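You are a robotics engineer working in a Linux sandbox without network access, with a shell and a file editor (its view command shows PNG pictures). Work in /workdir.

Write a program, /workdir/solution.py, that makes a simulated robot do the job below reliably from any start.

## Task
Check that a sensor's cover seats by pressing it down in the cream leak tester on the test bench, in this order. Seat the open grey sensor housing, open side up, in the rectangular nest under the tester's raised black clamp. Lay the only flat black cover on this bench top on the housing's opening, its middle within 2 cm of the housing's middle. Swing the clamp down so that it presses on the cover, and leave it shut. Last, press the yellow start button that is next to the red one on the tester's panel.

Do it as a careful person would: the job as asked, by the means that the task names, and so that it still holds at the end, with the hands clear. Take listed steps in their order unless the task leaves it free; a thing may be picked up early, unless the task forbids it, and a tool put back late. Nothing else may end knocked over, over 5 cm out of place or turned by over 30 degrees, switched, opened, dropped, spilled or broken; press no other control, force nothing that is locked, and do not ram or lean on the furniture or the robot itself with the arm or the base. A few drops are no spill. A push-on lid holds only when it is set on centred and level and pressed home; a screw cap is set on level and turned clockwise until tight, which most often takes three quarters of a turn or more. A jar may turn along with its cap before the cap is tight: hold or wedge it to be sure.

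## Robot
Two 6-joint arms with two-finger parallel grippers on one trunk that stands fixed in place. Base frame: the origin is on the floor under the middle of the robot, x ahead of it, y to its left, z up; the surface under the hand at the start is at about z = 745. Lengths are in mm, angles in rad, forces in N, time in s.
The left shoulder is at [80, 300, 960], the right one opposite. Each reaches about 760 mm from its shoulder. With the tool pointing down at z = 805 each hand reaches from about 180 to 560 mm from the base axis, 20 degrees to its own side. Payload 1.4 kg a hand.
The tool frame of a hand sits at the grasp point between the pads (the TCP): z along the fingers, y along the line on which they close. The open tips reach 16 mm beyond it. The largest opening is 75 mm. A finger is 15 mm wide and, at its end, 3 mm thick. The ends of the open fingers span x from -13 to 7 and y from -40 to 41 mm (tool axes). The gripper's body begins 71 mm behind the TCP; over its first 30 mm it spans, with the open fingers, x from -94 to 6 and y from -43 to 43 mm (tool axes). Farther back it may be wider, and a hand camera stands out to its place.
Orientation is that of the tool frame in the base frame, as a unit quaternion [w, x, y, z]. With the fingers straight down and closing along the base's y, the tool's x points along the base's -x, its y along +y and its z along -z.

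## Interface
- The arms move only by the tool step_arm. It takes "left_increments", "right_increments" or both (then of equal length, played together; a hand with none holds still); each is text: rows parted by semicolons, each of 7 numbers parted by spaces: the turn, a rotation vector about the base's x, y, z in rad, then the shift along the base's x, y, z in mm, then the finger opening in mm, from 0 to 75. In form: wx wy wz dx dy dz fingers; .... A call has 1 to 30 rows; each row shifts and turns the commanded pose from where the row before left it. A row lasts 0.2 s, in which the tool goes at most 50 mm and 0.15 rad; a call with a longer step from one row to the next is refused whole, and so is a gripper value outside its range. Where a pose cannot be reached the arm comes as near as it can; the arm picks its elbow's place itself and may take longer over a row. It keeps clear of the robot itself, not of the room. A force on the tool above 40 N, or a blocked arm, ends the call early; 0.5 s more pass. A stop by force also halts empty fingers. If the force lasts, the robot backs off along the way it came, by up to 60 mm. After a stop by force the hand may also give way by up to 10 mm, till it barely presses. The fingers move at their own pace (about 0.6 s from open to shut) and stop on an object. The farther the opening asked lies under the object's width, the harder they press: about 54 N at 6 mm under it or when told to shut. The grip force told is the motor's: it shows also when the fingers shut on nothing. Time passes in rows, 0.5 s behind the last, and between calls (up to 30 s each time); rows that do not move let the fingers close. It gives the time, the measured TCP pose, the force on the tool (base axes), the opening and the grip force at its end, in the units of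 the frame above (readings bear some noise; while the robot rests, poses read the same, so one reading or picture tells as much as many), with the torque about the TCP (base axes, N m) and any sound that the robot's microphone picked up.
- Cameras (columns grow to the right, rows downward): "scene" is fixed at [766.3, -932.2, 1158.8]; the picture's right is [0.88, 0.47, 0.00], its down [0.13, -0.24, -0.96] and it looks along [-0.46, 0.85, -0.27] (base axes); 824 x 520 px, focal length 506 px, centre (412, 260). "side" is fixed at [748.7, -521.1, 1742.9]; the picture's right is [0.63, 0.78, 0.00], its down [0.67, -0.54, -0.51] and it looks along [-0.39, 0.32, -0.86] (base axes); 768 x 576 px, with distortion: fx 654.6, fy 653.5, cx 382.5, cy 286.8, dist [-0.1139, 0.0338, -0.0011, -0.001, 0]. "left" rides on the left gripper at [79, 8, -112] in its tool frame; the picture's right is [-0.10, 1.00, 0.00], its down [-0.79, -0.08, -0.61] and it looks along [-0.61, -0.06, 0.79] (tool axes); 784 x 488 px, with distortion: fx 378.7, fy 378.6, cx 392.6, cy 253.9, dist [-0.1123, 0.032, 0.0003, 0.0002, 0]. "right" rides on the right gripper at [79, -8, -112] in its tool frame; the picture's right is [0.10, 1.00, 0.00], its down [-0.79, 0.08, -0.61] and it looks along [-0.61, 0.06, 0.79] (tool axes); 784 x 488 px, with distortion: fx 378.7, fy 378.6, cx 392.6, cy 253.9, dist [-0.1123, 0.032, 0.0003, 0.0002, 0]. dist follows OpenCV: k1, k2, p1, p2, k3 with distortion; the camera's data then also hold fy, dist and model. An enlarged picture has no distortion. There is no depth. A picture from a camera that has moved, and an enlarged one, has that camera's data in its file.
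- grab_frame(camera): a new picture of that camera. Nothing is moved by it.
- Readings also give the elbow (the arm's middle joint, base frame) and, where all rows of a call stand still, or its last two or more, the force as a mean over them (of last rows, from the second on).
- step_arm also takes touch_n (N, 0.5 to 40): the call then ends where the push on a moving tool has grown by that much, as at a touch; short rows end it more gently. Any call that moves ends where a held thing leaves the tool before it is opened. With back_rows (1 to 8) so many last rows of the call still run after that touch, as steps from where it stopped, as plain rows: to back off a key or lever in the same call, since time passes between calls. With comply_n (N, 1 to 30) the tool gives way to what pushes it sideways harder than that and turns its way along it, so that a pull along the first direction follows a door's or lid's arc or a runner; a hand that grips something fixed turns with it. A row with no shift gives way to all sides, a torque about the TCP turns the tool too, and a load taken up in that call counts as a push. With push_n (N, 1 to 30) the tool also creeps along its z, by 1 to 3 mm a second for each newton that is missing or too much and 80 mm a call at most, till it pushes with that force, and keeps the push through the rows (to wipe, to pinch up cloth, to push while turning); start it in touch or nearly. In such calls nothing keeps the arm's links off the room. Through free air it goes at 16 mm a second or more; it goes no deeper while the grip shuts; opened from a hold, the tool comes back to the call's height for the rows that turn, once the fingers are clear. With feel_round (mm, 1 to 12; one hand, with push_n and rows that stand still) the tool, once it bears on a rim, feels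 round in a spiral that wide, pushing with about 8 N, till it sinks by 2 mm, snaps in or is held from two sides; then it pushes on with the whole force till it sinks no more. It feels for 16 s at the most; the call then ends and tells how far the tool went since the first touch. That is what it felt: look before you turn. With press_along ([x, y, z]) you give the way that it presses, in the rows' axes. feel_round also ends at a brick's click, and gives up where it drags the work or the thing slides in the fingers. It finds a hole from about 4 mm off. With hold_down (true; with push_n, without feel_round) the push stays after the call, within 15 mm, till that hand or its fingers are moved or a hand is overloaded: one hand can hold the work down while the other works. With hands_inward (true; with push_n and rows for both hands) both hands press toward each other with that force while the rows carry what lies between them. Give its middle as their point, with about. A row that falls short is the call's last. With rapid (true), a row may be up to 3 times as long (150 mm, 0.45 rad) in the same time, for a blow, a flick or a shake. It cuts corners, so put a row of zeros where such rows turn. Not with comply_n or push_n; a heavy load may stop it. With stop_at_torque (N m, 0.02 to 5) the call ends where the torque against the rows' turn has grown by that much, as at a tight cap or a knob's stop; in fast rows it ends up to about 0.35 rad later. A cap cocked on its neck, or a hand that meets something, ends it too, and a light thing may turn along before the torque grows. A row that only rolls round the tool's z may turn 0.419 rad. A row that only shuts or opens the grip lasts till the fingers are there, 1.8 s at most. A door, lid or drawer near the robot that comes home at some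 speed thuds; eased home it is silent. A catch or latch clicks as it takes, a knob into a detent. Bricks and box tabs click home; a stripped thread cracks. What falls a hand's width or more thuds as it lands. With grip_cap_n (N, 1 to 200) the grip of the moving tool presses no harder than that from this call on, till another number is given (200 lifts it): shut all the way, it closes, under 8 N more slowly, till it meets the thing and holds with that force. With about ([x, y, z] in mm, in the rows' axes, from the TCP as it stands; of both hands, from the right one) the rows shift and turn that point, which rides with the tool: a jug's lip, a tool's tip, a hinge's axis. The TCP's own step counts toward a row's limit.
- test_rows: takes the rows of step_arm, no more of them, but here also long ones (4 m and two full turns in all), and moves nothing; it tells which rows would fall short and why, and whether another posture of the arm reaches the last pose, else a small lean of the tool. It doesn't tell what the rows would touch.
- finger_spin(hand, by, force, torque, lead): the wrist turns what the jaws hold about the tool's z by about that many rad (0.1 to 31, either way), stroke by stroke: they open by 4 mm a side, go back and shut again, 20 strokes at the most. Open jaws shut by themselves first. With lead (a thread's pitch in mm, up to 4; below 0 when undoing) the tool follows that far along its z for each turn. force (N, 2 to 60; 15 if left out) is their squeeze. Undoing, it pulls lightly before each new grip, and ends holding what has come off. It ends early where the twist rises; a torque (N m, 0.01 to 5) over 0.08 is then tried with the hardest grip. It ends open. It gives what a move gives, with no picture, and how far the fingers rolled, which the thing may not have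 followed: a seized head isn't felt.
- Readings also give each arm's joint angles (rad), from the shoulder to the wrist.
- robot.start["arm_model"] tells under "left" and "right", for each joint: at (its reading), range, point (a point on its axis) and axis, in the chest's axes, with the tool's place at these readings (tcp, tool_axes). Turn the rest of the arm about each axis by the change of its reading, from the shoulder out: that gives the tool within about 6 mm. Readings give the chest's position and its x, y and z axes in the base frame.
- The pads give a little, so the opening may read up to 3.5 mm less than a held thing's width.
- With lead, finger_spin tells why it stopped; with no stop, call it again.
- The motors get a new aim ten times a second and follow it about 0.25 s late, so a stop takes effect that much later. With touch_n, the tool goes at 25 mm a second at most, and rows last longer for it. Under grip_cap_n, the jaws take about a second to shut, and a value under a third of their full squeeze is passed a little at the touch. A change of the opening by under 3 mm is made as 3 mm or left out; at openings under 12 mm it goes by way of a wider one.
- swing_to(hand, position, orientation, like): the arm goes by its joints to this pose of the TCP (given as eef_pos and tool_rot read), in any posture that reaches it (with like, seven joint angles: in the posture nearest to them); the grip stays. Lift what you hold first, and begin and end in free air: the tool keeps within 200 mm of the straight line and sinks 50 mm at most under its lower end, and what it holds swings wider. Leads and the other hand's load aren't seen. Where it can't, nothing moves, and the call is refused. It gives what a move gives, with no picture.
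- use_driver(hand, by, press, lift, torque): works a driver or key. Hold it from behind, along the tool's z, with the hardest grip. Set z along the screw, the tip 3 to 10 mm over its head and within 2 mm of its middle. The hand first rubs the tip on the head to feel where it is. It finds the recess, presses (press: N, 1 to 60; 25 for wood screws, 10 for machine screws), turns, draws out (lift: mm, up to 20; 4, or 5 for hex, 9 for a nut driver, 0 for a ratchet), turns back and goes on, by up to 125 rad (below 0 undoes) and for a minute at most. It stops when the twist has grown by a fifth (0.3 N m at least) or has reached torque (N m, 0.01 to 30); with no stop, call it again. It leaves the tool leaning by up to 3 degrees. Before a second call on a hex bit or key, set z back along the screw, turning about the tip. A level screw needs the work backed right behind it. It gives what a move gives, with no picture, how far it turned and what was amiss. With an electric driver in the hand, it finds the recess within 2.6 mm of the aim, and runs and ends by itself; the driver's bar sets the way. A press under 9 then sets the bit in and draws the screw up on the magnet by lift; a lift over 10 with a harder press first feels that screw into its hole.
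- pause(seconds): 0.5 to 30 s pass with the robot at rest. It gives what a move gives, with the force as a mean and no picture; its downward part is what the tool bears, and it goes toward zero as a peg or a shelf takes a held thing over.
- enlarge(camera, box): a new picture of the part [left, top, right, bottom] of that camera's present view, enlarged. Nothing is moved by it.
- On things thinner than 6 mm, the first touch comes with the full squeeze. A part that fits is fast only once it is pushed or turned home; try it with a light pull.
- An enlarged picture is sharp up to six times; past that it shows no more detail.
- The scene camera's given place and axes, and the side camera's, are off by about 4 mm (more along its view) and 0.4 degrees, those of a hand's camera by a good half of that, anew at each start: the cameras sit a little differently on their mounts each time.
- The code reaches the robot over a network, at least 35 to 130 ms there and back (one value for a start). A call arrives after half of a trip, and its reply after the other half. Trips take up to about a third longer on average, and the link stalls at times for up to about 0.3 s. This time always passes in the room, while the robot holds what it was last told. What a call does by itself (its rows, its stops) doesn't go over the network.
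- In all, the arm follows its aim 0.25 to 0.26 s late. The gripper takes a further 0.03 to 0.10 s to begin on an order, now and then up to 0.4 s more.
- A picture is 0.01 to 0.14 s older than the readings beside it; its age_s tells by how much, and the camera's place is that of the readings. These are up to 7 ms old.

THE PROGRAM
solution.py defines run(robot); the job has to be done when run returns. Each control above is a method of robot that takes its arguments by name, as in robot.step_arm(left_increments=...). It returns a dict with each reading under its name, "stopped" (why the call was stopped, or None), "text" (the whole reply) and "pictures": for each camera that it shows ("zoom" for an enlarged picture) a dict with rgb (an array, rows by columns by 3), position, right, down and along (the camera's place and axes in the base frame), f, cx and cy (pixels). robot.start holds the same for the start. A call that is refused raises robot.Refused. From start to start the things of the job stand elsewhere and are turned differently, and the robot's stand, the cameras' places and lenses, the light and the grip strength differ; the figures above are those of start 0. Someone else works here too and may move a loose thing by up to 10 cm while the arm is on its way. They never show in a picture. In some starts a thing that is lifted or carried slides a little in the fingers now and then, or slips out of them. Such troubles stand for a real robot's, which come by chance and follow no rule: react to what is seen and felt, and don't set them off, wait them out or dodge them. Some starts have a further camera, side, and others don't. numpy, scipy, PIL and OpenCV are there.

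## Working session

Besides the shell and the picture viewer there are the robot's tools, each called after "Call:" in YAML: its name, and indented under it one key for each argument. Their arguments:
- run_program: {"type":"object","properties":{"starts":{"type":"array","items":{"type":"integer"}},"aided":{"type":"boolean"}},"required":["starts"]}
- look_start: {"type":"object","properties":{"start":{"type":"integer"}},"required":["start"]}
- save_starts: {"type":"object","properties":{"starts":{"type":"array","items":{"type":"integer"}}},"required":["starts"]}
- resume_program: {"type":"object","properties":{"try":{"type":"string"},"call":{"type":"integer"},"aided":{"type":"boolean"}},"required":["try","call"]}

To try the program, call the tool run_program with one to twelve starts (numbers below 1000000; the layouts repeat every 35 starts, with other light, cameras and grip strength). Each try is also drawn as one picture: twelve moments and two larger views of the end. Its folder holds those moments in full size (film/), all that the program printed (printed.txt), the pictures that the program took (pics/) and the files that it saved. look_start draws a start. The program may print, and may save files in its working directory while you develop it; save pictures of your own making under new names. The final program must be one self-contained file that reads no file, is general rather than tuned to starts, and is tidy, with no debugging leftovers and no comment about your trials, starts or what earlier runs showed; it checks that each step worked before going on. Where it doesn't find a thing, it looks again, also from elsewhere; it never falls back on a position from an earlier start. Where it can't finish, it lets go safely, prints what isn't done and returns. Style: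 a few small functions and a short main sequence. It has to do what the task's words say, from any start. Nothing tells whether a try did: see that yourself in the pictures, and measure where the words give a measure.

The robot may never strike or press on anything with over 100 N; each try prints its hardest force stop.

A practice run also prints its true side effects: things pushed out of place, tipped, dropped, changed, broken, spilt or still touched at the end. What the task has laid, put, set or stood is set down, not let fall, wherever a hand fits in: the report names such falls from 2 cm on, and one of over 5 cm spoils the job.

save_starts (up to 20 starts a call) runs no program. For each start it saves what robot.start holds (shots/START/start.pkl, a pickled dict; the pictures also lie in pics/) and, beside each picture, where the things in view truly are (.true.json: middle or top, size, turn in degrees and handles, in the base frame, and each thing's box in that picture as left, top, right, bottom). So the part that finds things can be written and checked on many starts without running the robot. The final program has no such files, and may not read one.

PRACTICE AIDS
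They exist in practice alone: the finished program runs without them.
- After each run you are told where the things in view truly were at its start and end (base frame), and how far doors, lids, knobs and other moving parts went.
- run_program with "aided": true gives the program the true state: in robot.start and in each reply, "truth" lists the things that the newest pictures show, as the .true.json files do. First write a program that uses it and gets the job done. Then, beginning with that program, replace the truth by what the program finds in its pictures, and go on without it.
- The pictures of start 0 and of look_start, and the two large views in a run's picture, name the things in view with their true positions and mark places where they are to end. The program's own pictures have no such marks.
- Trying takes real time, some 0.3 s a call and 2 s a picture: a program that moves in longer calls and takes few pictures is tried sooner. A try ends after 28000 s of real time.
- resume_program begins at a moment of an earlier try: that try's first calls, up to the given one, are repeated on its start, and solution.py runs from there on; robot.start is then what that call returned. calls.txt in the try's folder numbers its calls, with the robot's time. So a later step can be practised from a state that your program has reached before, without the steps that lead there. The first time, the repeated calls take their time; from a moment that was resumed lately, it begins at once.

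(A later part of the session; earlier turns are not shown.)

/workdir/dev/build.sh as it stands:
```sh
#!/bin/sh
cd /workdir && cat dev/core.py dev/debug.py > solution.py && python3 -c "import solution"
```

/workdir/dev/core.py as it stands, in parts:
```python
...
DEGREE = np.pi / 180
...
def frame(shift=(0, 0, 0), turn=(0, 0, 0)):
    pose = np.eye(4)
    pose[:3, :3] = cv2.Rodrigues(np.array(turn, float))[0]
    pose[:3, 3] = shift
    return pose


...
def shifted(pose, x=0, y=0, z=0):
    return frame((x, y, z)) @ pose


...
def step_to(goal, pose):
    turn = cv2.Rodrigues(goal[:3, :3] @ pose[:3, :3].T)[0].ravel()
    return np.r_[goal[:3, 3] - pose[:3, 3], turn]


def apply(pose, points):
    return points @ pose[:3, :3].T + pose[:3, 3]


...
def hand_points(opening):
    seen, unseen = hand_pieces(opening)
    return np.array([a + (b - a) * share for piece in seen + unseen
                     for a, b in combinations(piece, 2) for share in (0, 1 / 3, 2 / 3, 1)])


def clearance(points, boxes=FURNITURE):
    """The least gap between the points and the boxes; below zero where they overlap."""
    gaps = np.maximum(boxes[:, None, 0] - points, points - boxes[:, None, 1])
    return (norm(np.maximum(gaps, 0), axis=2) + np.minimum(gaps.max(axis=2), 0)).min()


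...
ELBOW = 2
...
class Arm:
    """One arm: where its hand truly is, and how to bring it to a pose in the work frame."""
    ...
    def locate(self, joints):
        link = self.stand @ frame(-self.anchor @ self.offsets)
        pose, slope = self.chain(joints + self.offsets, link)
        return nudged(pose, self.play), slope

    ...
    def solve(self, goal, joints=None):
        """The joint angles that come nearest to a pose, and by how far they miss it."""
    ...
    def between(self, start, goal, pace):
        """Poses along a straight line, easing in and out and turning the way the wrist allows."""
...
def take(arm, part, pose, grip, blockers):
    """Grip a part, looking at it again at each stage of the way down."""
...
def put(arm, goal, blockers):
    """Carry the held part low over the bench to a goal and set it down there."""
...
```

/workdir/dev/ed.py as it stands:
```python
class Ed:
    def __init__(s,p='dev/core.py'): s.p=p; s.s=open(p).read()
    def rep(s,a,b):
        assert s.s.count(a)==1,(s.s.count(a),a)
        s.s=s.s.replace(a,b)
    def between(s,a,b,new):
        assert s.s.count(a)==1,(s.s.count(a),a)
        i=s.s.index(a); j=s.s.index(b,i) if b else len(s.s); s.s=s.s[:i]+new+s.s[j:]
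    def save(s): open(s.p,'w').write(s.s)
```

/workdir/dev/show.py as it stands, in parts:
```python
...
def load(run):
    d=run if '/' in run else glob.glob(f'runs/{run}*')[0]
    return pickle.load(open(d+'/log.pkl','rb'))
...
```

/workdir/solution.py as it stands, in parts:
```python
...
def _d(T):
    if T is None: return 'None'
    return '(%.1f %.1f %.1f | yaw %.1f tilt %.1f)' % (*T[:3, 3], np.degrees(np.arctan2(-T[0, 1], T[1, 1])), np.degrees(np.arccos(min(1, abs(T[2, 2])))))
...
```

View /workdir/runs/029_start103/film.png

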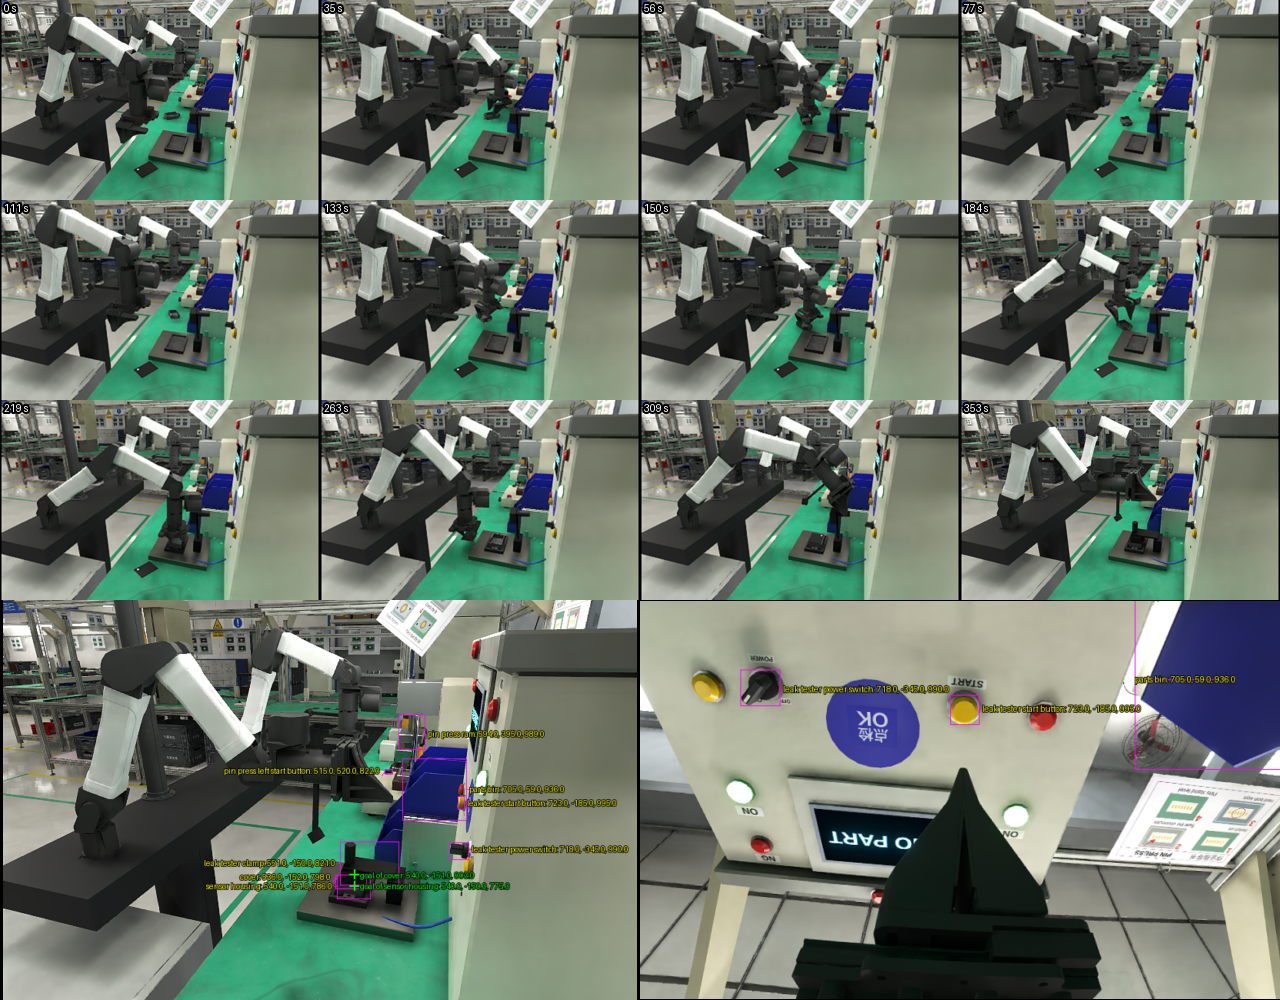

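```bash
cd /workdir && python3 - <<'E'
import pickle,glob,numpy as np,os,json
for s in range(0,40):
    d=pickle.load(open(f'shots/{s}/start.pkl','rb'))
    print(s,np.round(d['left_eef_pos']),np.round(d['right_eef_pos']),np.round(d['chest position']), list(d['pictures'].keys())) if s%4==0 else None
E
ls runs/029_start103/pics | grep png | tr '\n' ' '; python3 - <<'E'
import cv2,numpy as np,glob
fs=[f for f in sorted(glob.glob('/workdir/runs/029_start103/pics/*.png')) if '000_' not in f][:36]
ims=[]
for f in fs:
    im=cv2.resize(cv2.imread(f),(294,183)); cv2.putText(im,f.split('/')[-1][:-4],(4,16),0,0.55,(0,255,255),2); ims.append(im)
while len(ims)%6: ims.append(ims[0]*0)
cv2.imwrite('/workdir/dev/m1.png',np.vstack([np.hstack(ims[i:i+6]) for i in range(0,len(ims),6)]))
E
```

```text
0 [305. 300. 886.] [ 398. -300.  885.] [  0.  -0. 960.] ['scene', 'right', 'left', 'side']
4 [398. 298. 886.] [ 398. -301.  885.] [  0.   0. 960.] ['scene', 'right', 'left', 'side']
8 [397. 303. 885.] [ 397. -300.  884.] [ -0.  -0. 960.] ['scene', 'right', 'left', 'side']
12 [394. 300. 892.] [ 398. -299.  884.] [ -0.  -0. 960.] ['scene', 'right', 'left', 'side']
16 [399. 300. 886.] [ 398. -301.  885.] [ -0.   0. 960.] ['scene', 'right', 'left', 'side']
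20 [305. 300. 885.] [ 398. -303.  885.] [ -0.   0. 960.] ['scene', 'right', 'left', 'side']
24 [394. 300. 890.] [ 398. -303.  884.] [  0.  -0. 960.] ['scene', 'right', 'left', 'side']
28 [394. 300. 887.] [ 398. -299.  885.] [  0.  -0. 960.] ['scene', 'right', 'left', 'side']
32 [311. 299. 888.] [ 395. -300.  885.] [  0.   0. 960.] ['scene', 'right', 'left', 'side']
36 [312. 300. 887.] [ 398. -300.  884.] [ -0.  -0. 960.] ['scene', 'right', 'left', 'side']
000_left.png 000_right.png 000_scene.png 000_side.png 002_right.png 006_left.png 009_left.png 011_left.png 017_left.png 021_left.png 025_left.png 030_left.png 034_left.png 044_left.png 048_right.png 051_right.png 059_right.png 063_left.png 066_left.png 071_left.png 075_left.png 079_left.png 088_left.png 092_left.png 096_left.png 104_left.png 109_right.png 111_right.png 120_right.png 123_right.png 129_right.png 133_right.png 137_right.png 147_right.png 150_right.png 153_right.png 158_right.png 161_right.png 166_right.png 172_right.png 177_right.png 186_right.png 189_right.png 210_right.png 212_right.png 214_right.png 
```

View /workdir/dev/m1.png

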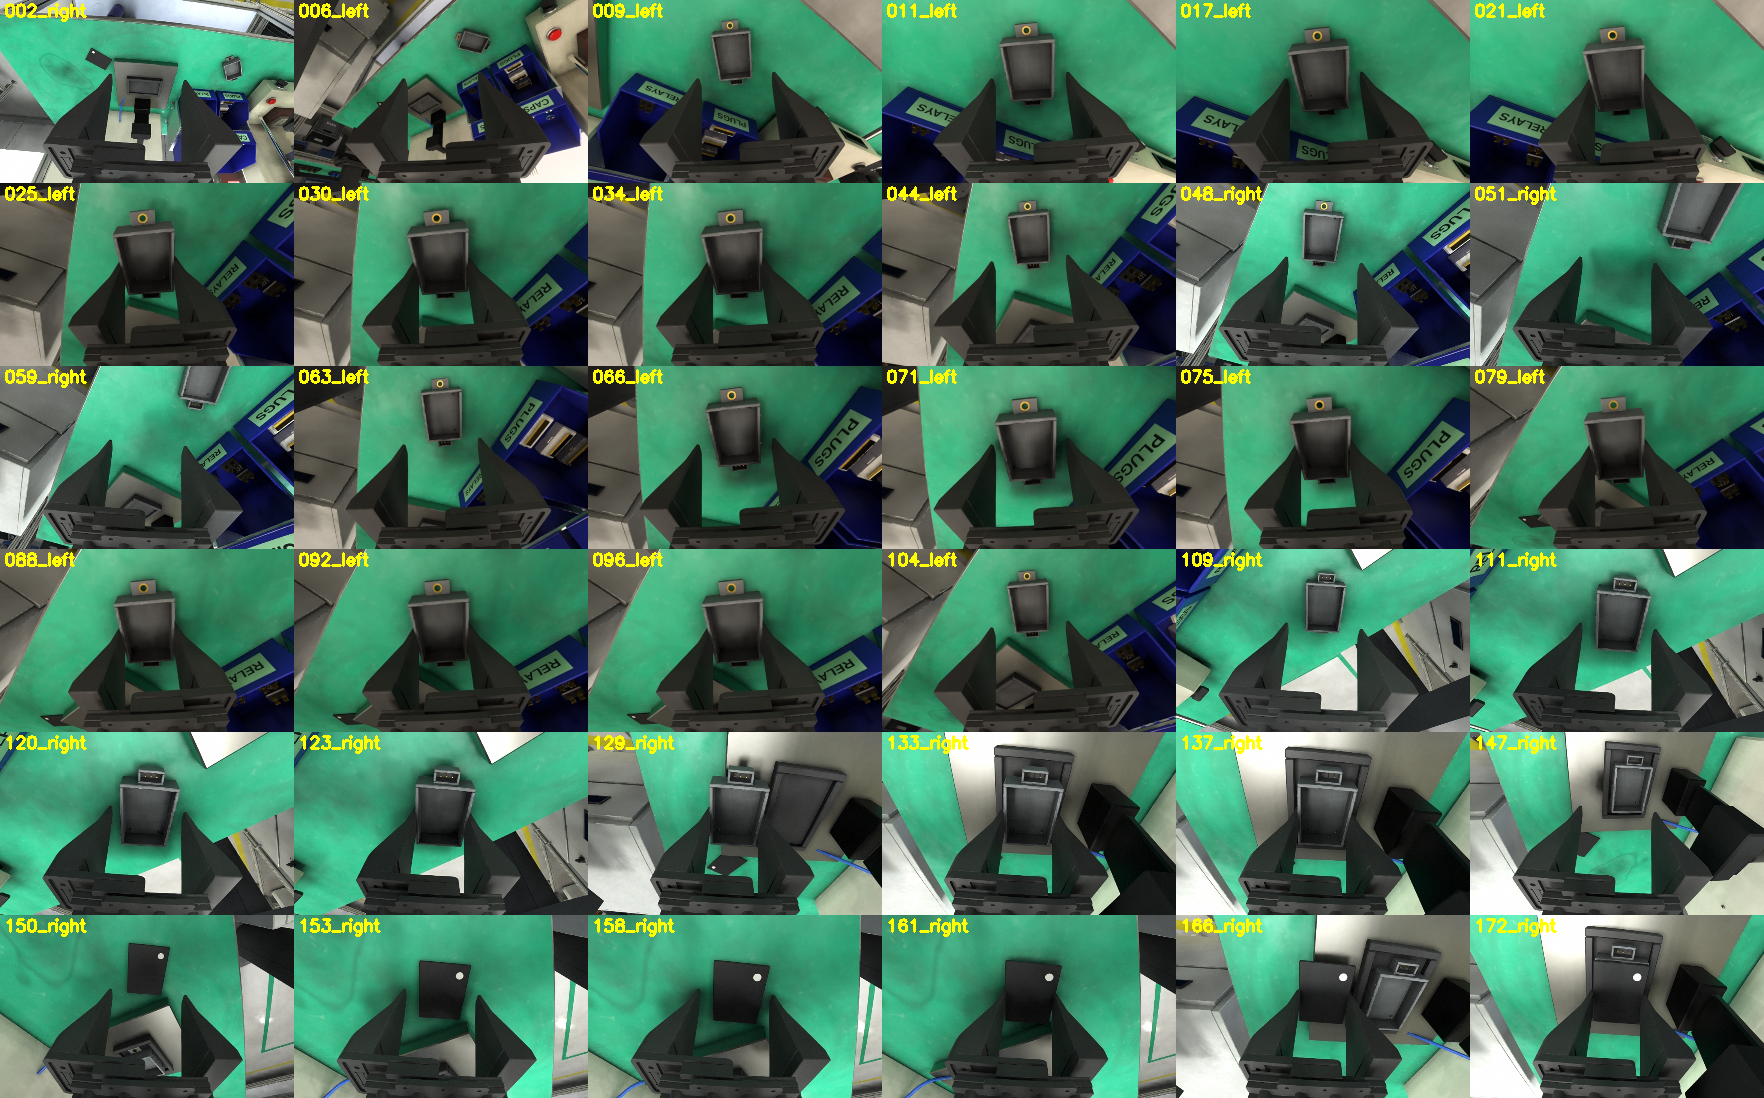

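```bash
cd /workdir && python3 - <<'E'
import sys; sys.path.insert(0,'dev')
from ed import Ed
e=Ed()
e.rep('''        """Withdraw to a little above and behind where the hand began."""
        place = shifted(self.locate(self.home)[0], x=-30, z=40)
''','''        """Swing outward from where the hand began, out of the other arm's way."""
        outward = np.r_[np.sign(self.points[0, 1]) * 45 * DEGREE, np.zeros(5)]
        place = shifted(self.locate(self.home + outward)[0], z=40)
''')
e.rep('''        self.surveyed = self.clicked = False
''','''        self.surveyed = self.clicked = False
        self.failures = []          # the hand's poses for grips that came to nothing
''')
e.rep('''    """How awkward a pose is: near the joints' limits or the furniture, or out of reach."""
''','''    """How awkward a pose is: out of reach, near limits or furniture, or often tried in vain."""
''')
e.rep('''    return (max(0, 15 - room.min() / DEGREE) + 2 * max(0, 8 - room[:, ELBOW].min() / DEGREE)
            + 8 * miss + max(0, 15 - gap) + 10 * max(0, -gap))
''','''    failed = sum(norm(step_to(pose, other) * np.repeat((1, 150), 3)) < 15 for other in arm.failures)
    return (max(0, 15 - room.min() / DEGREE) + 2 * max(0, 8 - room[:, ELBOW].min() / DEGREE)
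            + 8 * miss + max(0, 15 - gap) + 10 * max(0, -gap) + 40 * (failed // 2))
''')
e.rep('''        placed = take(arm, part, pose, grip, blockers) and put(arm, place, blockers)
''','''        taken = take(arm, part, pose, grip, blockers)
        arm.failures += [pose @ grip] * (not taken)
        placed = taken and put(arm, place, blockers)
''')
e.save()
E
awk 'length>100' dev/core.py; sh dev/build.sh; cat dev/tplan.py | head -40; python3 - <<'E'
import pickle,numpy as np,json,glob
d=pickle.load(open('/workdir/shots/34/start.pkl','rb'))
print(np.round(np.degrees(d['arm_model']['left']['range'])), d['arm_model']['left']['axis'][0], d['arm_model']['right']['axis'][0])
for s in (34,33,30):
    t=json.load(open(glob.glob(f'/workdir/shots/{s}/**/*side*.true.json',recursive=True)[0]))
    t=t if isinstance(t,list) else t.get('things',t)
    print(s,[x for x in t if 'housing' in str(x)][:1])
E
ls -d runs/*start34 runs/*start69 2>/dev/null
```

```text
import sys,pickle,time,json,glob; sys.path.insert(0,'.')
import solution as S
from solution import *
from solution import _d
for s in range(35):
    st=pickle.load(open(f'shots/{s}/start.pkl','rb')); T={t['name']:t for f in glob.glob(f'shots/{s}/pics/*.true.json') for t in json.load(open(f))['things']}
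    r=type('R',(),dict(start=st)); N=np.array([*T['leak tester nest']['top'][:2],745]); arms=Arm(r,'right'),Arm(r,'left')
    for a in arms: a.stand=frame(-N)
    out=[]
    for name,part,goal in (('sensor housing',HOUSING,level(0,0,30,90)),('cover',COVER,level(0,0,52,90))):
        pose=level(*(np.array(T[name]['centre'])-N)[:2],0,T[name]['yaw']); t=time.time()
        for k in range(3):
            arm,grip,place=plan(arms,part,pose,goal); h=pose@grip; e=place@grip
            out.append('%s %s p%.0f e%.0f/%.0f yaw%.0f>%.0f%s'%(name[0],arm.side[0],np.degrees(np.arcsin(-grip[2,0]*-1)),effort(arm,h,75),effort(arm,e,52),np.degrees(np.arctan2(-h[0,1],h[1,1])),np.degrees(np.arctan2(-e[0,1],e[1,1])),'' if place[2,3] else '@%d,%d'%tuple(place[:2,3])))
            pose=place
            if place[2,3]>0: break
        out.append('%.0fs'%(time.time()-t))
    print(s,' | '.join(out))
[[-148.  173.]
 [ -88.  118.]
 [   0.    0.]
 [   2.  175.]
 [ -88.   88.]
 [   2.  178.]
 [-118.  118.]] [0.0, 0.0, -1.0] [0.0, 0.0, 1.0]
34 [{'name': 'sensor housing', 'centre': [333.0, 167.0, 756.0], 'size': [96.0, 52.0, 22.0], 'yaw': 179.0, 'tilt': 0, 'foot_top_z': [745.0, 767.0], 'box': [488, 426, 545, 491]}]
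33 [{'name': 'sensor housing', 'centre': [446.0, 133.0, 756.0], 'size': [96.0, 52.0, 22.0], 'yaw': 35.0, 'tilt': 0, 'foot_top_z': [745.0, 767.0], 'box': [455, 442, 511, 503]}]
30 [{'name': 'sensor housing', 'centre': [391.0, -138.0, 756.0], 'size': [96.0, 52.0, 22.0], 'yaw': 124.0, 'tilt': 0, 'foot_top_z': [745.0, 767.0], 'box': [372, 348, 419, 380]}]
runs/022_start34
```

```bash
cd /workdir && python3 - <<'E'
import pickle,numpy as np
for s in (0,34):
  d=pickle.load(open(f'/workdir/shots/{s}/start.pkl','rb'))
  for side in ('left','right'):
    m=d['arm_model'][side]
    print(side, np.round(m['at'],2)); print(np.round(m['axis'],2).tolist()); print(np.round(np.degrees(m['range'])).tolist())
E
python3 dev/tplan.py > /tmp/plan_before.txt; cat /tmp/plan_before.txt
```

```text
left [ 0.01  0.14  0.    2.06  0.94  1.58 -0.  ]
[[0.0, 0.0, -1.0], [0.01, 1.0, 0.0], [0.0, 0.0, 0.0], [0.01, 1.0, 0.0], [0.01, 1.0, 0.0], [1.0, -0.01, -0.0], [0.0, -0.01, 1.0]]
[[-148.0, 173.0], [-88.0, 118.0], [0.0, 0.0], [2.0, 175.0], [-88.0, 88.0], [2.0, 178.0], [-118.0, 118.0]]
right [-0.    0.47  0.    1.63  1.04  1.57 -0.01]
[[0.0, 0.0, 1.0], [0.0, 1.0, 0.0], [0.0, 0.0, 0.0], [0.0, 1.0, 0.0], [0.0, 1.0, 0.0], [-1.0, 0.0, -0.0], [0.0, 0.01, -1.0]]
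[[-148.0, 173.0], [-88.0, 118.0], [0.0, 0.0], [2.0, 175.0], [-88.0, 88.0], [2.0, 178.0], [-118.0, 118.0]]
left [ 0.    0.14  0.    2.06  0.94  1.57 -0.01]
[[0.0, 0.0, -1.0], [0.0, 1.0, 0.0], [0.0, 0.0, 0.0], [0.0, 1.0, 0.0], [0.0, 1.0, 0.0], [1.0, -0.0, 0.0], [-0.0, 0.0, 1.0]]
[[-148.0, 173.0], [-88.0, 118.0], [0.0, 0.0], [2.0, 175.0], [-88.0, 88.0], [2.0, 178.0], [-118.0, 118.0]]
right [ 0.01  0.47  0.    1.63  1.04  1.58 -0.01]
[[0.0, 0.0, 1.0], [-0.01, 1.0, 0.0], [0.0, 0.0, 0.0], [-0.01, 1.0, 0.0], [-0.01, 1.0, 0.0], [-1.0, -0.01, -0.01], [0.01, -0.01, -1.0]]
[[-148.0, 173.0], [-88.0, 118.0], [0.0, 0.0], [2.0, 175.0], [-88.0, 88.0], [2.0, 178.0], [-118.0, 118.0]]
0 s r p-0 e0/10 yaw99>-90 | 0s | c r p-0 e0/13 yaw-12>-90 | 0s
1 s r p-0 e0/10 yaw95>-90 | 0s | c r p-0 e0/13 yaw-62>-90 | 0s
2 s l p-0 e7/0 yaw85>-40@-110,210 | s r p-0 e0/10 yaw140>90 | 4s | c r p-0 e0/14 yaw-84>90 | 0s
3 s r p-20 e0/26 yaw29>90 | 3s | c r p-0 e0/18 yaw-1>-90 | 0s
4 s r p-0 e0/10 yaw24>-90 | 0s | c r p-0 e0/15 yaw-22>-90 | 0s
5 s l p-0 e0/0 yaw80>-60@-110,175 | s r p-0 e0/12 yaw-60>-90 | 4s | c r p-0 e0/18 yaw28>-90 | 0s
6 s r p-0 e0/12 yaw91>-90 | 0s | c r p-0 e0/18 yaw14>-90 | 0s
7 s l p-10 e0/0 yaw-38>-60@-110,175 | s r p-0 e0/12 yaw-60>-90 | 4s | c r p-0 e0/18 yaw52>-90 | 0s
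8 s r p-30 e0/26 yaw48>90 | 2s | c r p-0 e0/23 yaw68>-90 | 0s
9 s l p-0 e0/0 yaw61>-60@-110,175 | s r p-0 e0/12 yaw-60>-90 | 4s | c r p-0 e0/17 yaw-15>-90 | 0s
10 s r p-0 e0/10 yaw-43>90 | 0s | c r p-0 e0/14 yaw13>90 | 0s
11 s r p10 e15/10 yaw173>-90 | 0s | c r p-0 e0/13 yaw68>-90 | 0s
12 s l p-0 e0/0 yaw29>-60@-110,175 | s r p10 e0/15 yaw-60>-90 | 3s | c r p-0 e0/23 yaw42>-90 | 0s
13 s r p10 e14/15 yaw162>-90 | 2s | c r p-0 e0/23 yaw23>-90 | 0s
14 s l p-0 e0/0 yaw-78>-0@-145,175 | s r p-0 e0/12 yaw-0>-90 | 4s | c r p-0 e7/18 yaw47>-90 | 0s
15 s l p-10 e1/0 yaw46>-60@-110,175 | s r p10 e0/15 yaw-60>-90 | 2s | c r p-0 e0/23 yaw53>-90 | 0s
16 s r p10 e13/10 yaw173>-90 | 0s | c r p-0 e0/18 yaw7>-90 | 0s
17 s r p-0 e5/12 yaw14>-90 | 0s | c r p-0 e0/17 yaw-49>-90 | 0s
18 s l p-0 e0/0 yaw30>-40@-110,210 | s r p-0 e0/10 yaw140>90 | 4s | c r p-0 e0/14 yaw59>90 | 0s
19 s l p-0 e0/0 yaw-27>-60@-110,175 | s r p10 e0/15 yaw-60>-90 | 2s | c r p-0 e0/23 yaw83>-90 | 0s
20 s r p-0 e0/10 yaw142>-90 | 0s | c r p-0 e0/13 yaw50>-90 | 0s
21 s l p-0 e0/0 yaw-55>-60@-110,175 | s r p10 e0/15 yaw-60>-90 | 2s | c r p-0 e0/23 yaw56>-90 | 0s
22 s r p-10 e15/10 yaw28>90 | 0s | c r p-0 e0/14 yaw-39>90 | 0s
23 s r p-0 e0/10 yaw20>-90 | 0s | c r p-0 e0/15 yaw95>-90 | 0s
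24 s r p-0 e22/12 yaw89>-90 | 0s | c r p-0 e0/18 yaw49>-90 | 0s
25 s l p-0 e0/0 yaw67>-60@-110,175 | s r p10 e0/15 yaw-60>-90 | 2s | c r p-0 e0/23 yaw-3>-90 | 0s
26 s l p-0 e1/0 yaw-42>-60@-110,175 | s r p10 e0/15 yaw-60>-90 | 2s | c r p-0 e0/23 yaw10>-90 | 0s
27 s l p-0 e0/0 yaw22>-0@-145,175 | s r p-0 e0/12 yaw-0>-90 | 3s | c r p-0 e0/17 yaw55>-90 | 0s
28 s r p-0 e68/10 yaw29>-90 | 0s | c r p-0 e0/15 yaw-25>-90 | 0s
29 s l p-0 e14/0 yaw-72>-60@-110,175 | s r p-0 e0/12 yaw-60>-90 | 4s | c r p-0 e0/18 yaw-124>-90 | 0s
30 s r p-0 e0/10 yaw-56>-90 | 0s | c r p-0 e0/15 yaw1>-90 | 0s
31 s r p10 e14/15 yaw-74>-90 | 2s | c r p-0 e0/23 yaw-30>-90 | 0s
32 s r p-10 e6/10 yaw62>90 | 0s | c r p-0 e27/14 yaw-1>90 | 0s
33 s l p-0 e0/0 yaw35>-60@-110,175 | s r p-0 e0/12 yaw-60>-90 | 4s | c r p-0 e1/17 yaw58>-90 | 0s
34 s r p10 e12/10 yaw179>-90 | 0s | c r p-0 e41/14 yaw106>90 | 0s
```

```bash
cd /workdir && python3 - <<'E'
import sys; sys.path.insert(0,'dev')
from ed import Ed
e=Ed()
e.rep('''        outward = np.r_[np.sign(self.points[0, 1]) * 45 * DEGREE, np.zeros(5)]
        place = shifted(self.locate(self.home + outward)[0], z=40)
''','''        place = shifted(self.locate(self.home + OUTWARD)[0], z=40)
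''')
e.rep('''STRETCH = np.array([0, -0.43, 1, -0.57, 0, 0])      # turns that only make the arm shorter
''','''STRETCH = np.array([0, -0.43, 1, -0.57, 0, 0])      # turns that only make the arm shorter
OUTWARD = np.array([-45, 0, 0, 0, 0, 0]) * DEGREE   # turns that swing either arm to its own side
''')
e.rep('''            joints = np.r_[direction, self.zero[1:5], -yaw]
''','''            joints = np.r_[direction * self.axes[0, 2], self.zero[1:5], yaw * self.axes[5, 2]]
''')
e.save()
E
awk 'length>100' dev/core.py; sh dev/build.sh; python3 dev/tplan.py > /tmp/plan_after.txt; diff <(sed 's/ [0-9]*s |/ |/g;s/ [0-9]*s$//' /tmp/plan_before.txt) <(sed 's/ [0-9]*s |/ |/g;s/ [0-9]*s$//' /tmp/plan_after.txt)
cat > dev/trest.py <<'E'
import sys,pickle,json,glob; sys.path.insert(0,'.')
from solution import *
from solution import _d
for s in (0,4,12,31,34):
    st=pickle.load(open(f'shots/{s}/start.pkl','rb')); T={t['name']:t for f in glob.glob(f'shots/{s}/pics/*.true.json') for t in json.load(open(f))['things']}
    r=type('R',(),dict(start=st)); N=np.array([*T['leak tester nest']['top'][:2],745]); arms=Arm(r,'right'),Arm(r,'left')
    for a in arms:
        a.stand=frame(-N)
        place = shifted(a.locate(a.home + OUTWARD)[0], z=40)
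        ps=a.between(a.pose,place,20)
        print(s,a.side,_d(frame(N)@place),'miss %.1f'%a.solve(place)[1],np.degrees(a.solve(place)[0]),'clear',[int(clearance(apply(p,hand_points(75)))) for p in ps[::3]])
E
python3 dev/trest.py
```

```text
3c3
< 2 s l p-0 e7/0 yaw85>-40@-110,210 | s r p-0 e0/10 yaw140>90 | | c r p-0 e0/14 yaw-84>90 |
---
> 2 s l p-0 e0/0 yaw-95>-40@-110,210 | s r p-0 e0/10 yaw140>90 | | c r p-0 e0/14 yaw-84>90 |
9c9
< 8 s r p-30 e0/26 yaw48>90 | | c r p-0 e0/23 yaw68>-90 |
---
> 8 s l p-0 e7/0 yaw-132>-100@-145,140 | s r p-0 e5/18 yaw80>-90 | | c r p-0 e0/23 yaw68>-90 |
13c13
< 12 s l p-0 e0/0 yaw29>-60@-110,175 | s r p10 e0/15 yaw-60>-90 | | c r p-0 e0/23 yaw42>-90 |
---
> 12 s l p-0 e0/0 yaw29>-100@-145,140 | s r p-0 e5/18 yaw80>-90 | | c r p-0 e0/23 yaw42>-90 |
15,16c15,16
< 14 s l p-0 e0/0 yaw-78>-0@-145,175 | s r p-0 e0/12 yaw-0>-90 | | c r p-0 e7/18 yaw47>-90 |
< 15 s l p-10 e1/0 yaw46>-60@-110,175 | s r p10 e0/15 yaw-60>-90 | | c r p-0 e0/23 yaw53>-90 |
---
> 14 s l p-0 e0/0 yaw-78>-80@-145,175 | s r p-0 e0/12 yaw100>-90 | | c r p-0 e7/18 yaw47>-90 |
> 15 s l p-10 e1/0 yaw46>-100@-145,140 | s r p-0 e5/18 yaw80>-90 | | c r p-0 e0/23 yaw53>-90 |
20c20
< 19 s l p-0 e0/0 yaw-27>-60@-110,175 | s r p10 e0/15 yaw-60>-90 | | c r p-0 e0/23 yaw83>-90 |
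---
> 19 s l p-0 e0/0 yaw-27>-100@-145,140 | s r p-0 e5/18 yaw80>-90 | | c r p-0 e0/23 yaw83>-90 |
22c22
< 21 s l p-0 e0/0 yaw-55>-60@-110,175 | s r p10 e0/15 yaw-60>-90 | | c r p-0 e0/23 yaw56>-90 |
---
> 21 s l p-0 e0/0 yaw-55>-100@-145,140 | s r p-0 e5/18 yaw80>-90 | | c r p-0 e0/23 yaw56>-90 |
26,28c26,28
< 25 s l p-0 e0/0 yaw67>-60@-110,175 | s r p10 e0/15 yaw-60>-90 | | c r p-0 e0/23 yaw-3>-90 |
< 26 s l p-0 e1/0 yaw-42>-60@-110,175 | s r p10 e0/15 yaw-60>-90 | | c r p-0 e0/23 yaw10>-90 |
< 27 s l p-0 e0/0 yaw22>-0@-145,175 | s r p-0 e0/12 yaw-0>-90 | | c r p-0 e0/17 yaw55>-90 |
---
> 25 s l p-0 e0/0 yaw67>-100@-145,140 | s r p-0 e5/18 yaw80>-90 | | c r p-0 e0/23 yaw-3>-90 |
> 26 s l p-0 e1/0 yaw-42>-100@-145,140 | s r p-0 e5/18 yaw80>-90 | | c r p-0 e0/23 yaw10>-90 |
> 27 s l p-0 e0/0 yaw22>-80@-145,175 | s r p-0 e0/12 yaw100>-90 | | c r p-0 e0/17 yaw55>-90 |
0 right (299.1 -539.2 925.0 | yaw -44.8 tilt 0.4) miss 0.0 [-45.1  24.8  86.7  68.1  89.7  -0.3] clear [60, 95, 134, 189, 240, 261]
0 left (233.7 473.3 925.4 | yaw 44.5 tilt 0.3) miss 0.0 [-44.7   5.2 111.7  63.2  90.3  -0.2] clear [91, 101, 126, 152]
4 right (299.0 -539.3 924.7 | yaw -44.9 tilt 0.4) miss 0.0 [-45.2  24.8  86.7  68.1  89.7  -0.3] clear [104, 120, 150, 208, 259, 279]
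4 left (300.5 537.7 925.8 | yaw 44.5 tilt 0.5) miss 0.0 [-44.8  24.8  86.6  68.3  89.6  -0.3] clear [49, 58, 79, 107, 137, 145]
12 right (299.5 -539.1 924.3 | yaw -44.4 tilt 0.6) miss 0.0 [-44.7  24.8  86.8  67.9  90.4  -0.3] clear [126, 153, 210, 280, 337, 359]
12 left (296.0 535.7 931.7 | yaw 44.5 tilt 0.9) miss 0.0 [-44.7  24.7  85.5  70.6  90.4  -0.2] clear [52, 67, 85, 116, 140]
31 right (297.5 -541.1 925.1 | yaw -44.9 tilt 0.6) miss 0.0 [-45.2  24.9  86.6  68.1  90.4  -0.3] clear [128, 155, 213, 283, 340, 362]
31 left (296.2 540.2 926.1 | yaw 45.0 tilt 0.3) miss 0.0 [-45.3  24.8  86.6  68.5  90.3  -0.3] clear [50, 65, 80, 109, 136, 146]
34 right (299.8 -538.8 925.0 | yaw -44.4 tilt 0.5) miss 0.0 [-44.7  24.9  86.6  68.1  90.3  -0.3] clear [92, 116, 161, 225, 280, 301]
34 left (235.0 473.6 925.1 | yaw 44.4 tilt 0.3) miss 0.0 [-44.8   5.2 111.7  62.9  89.8  -0.4] clear [91, 101, 125, 151]
```

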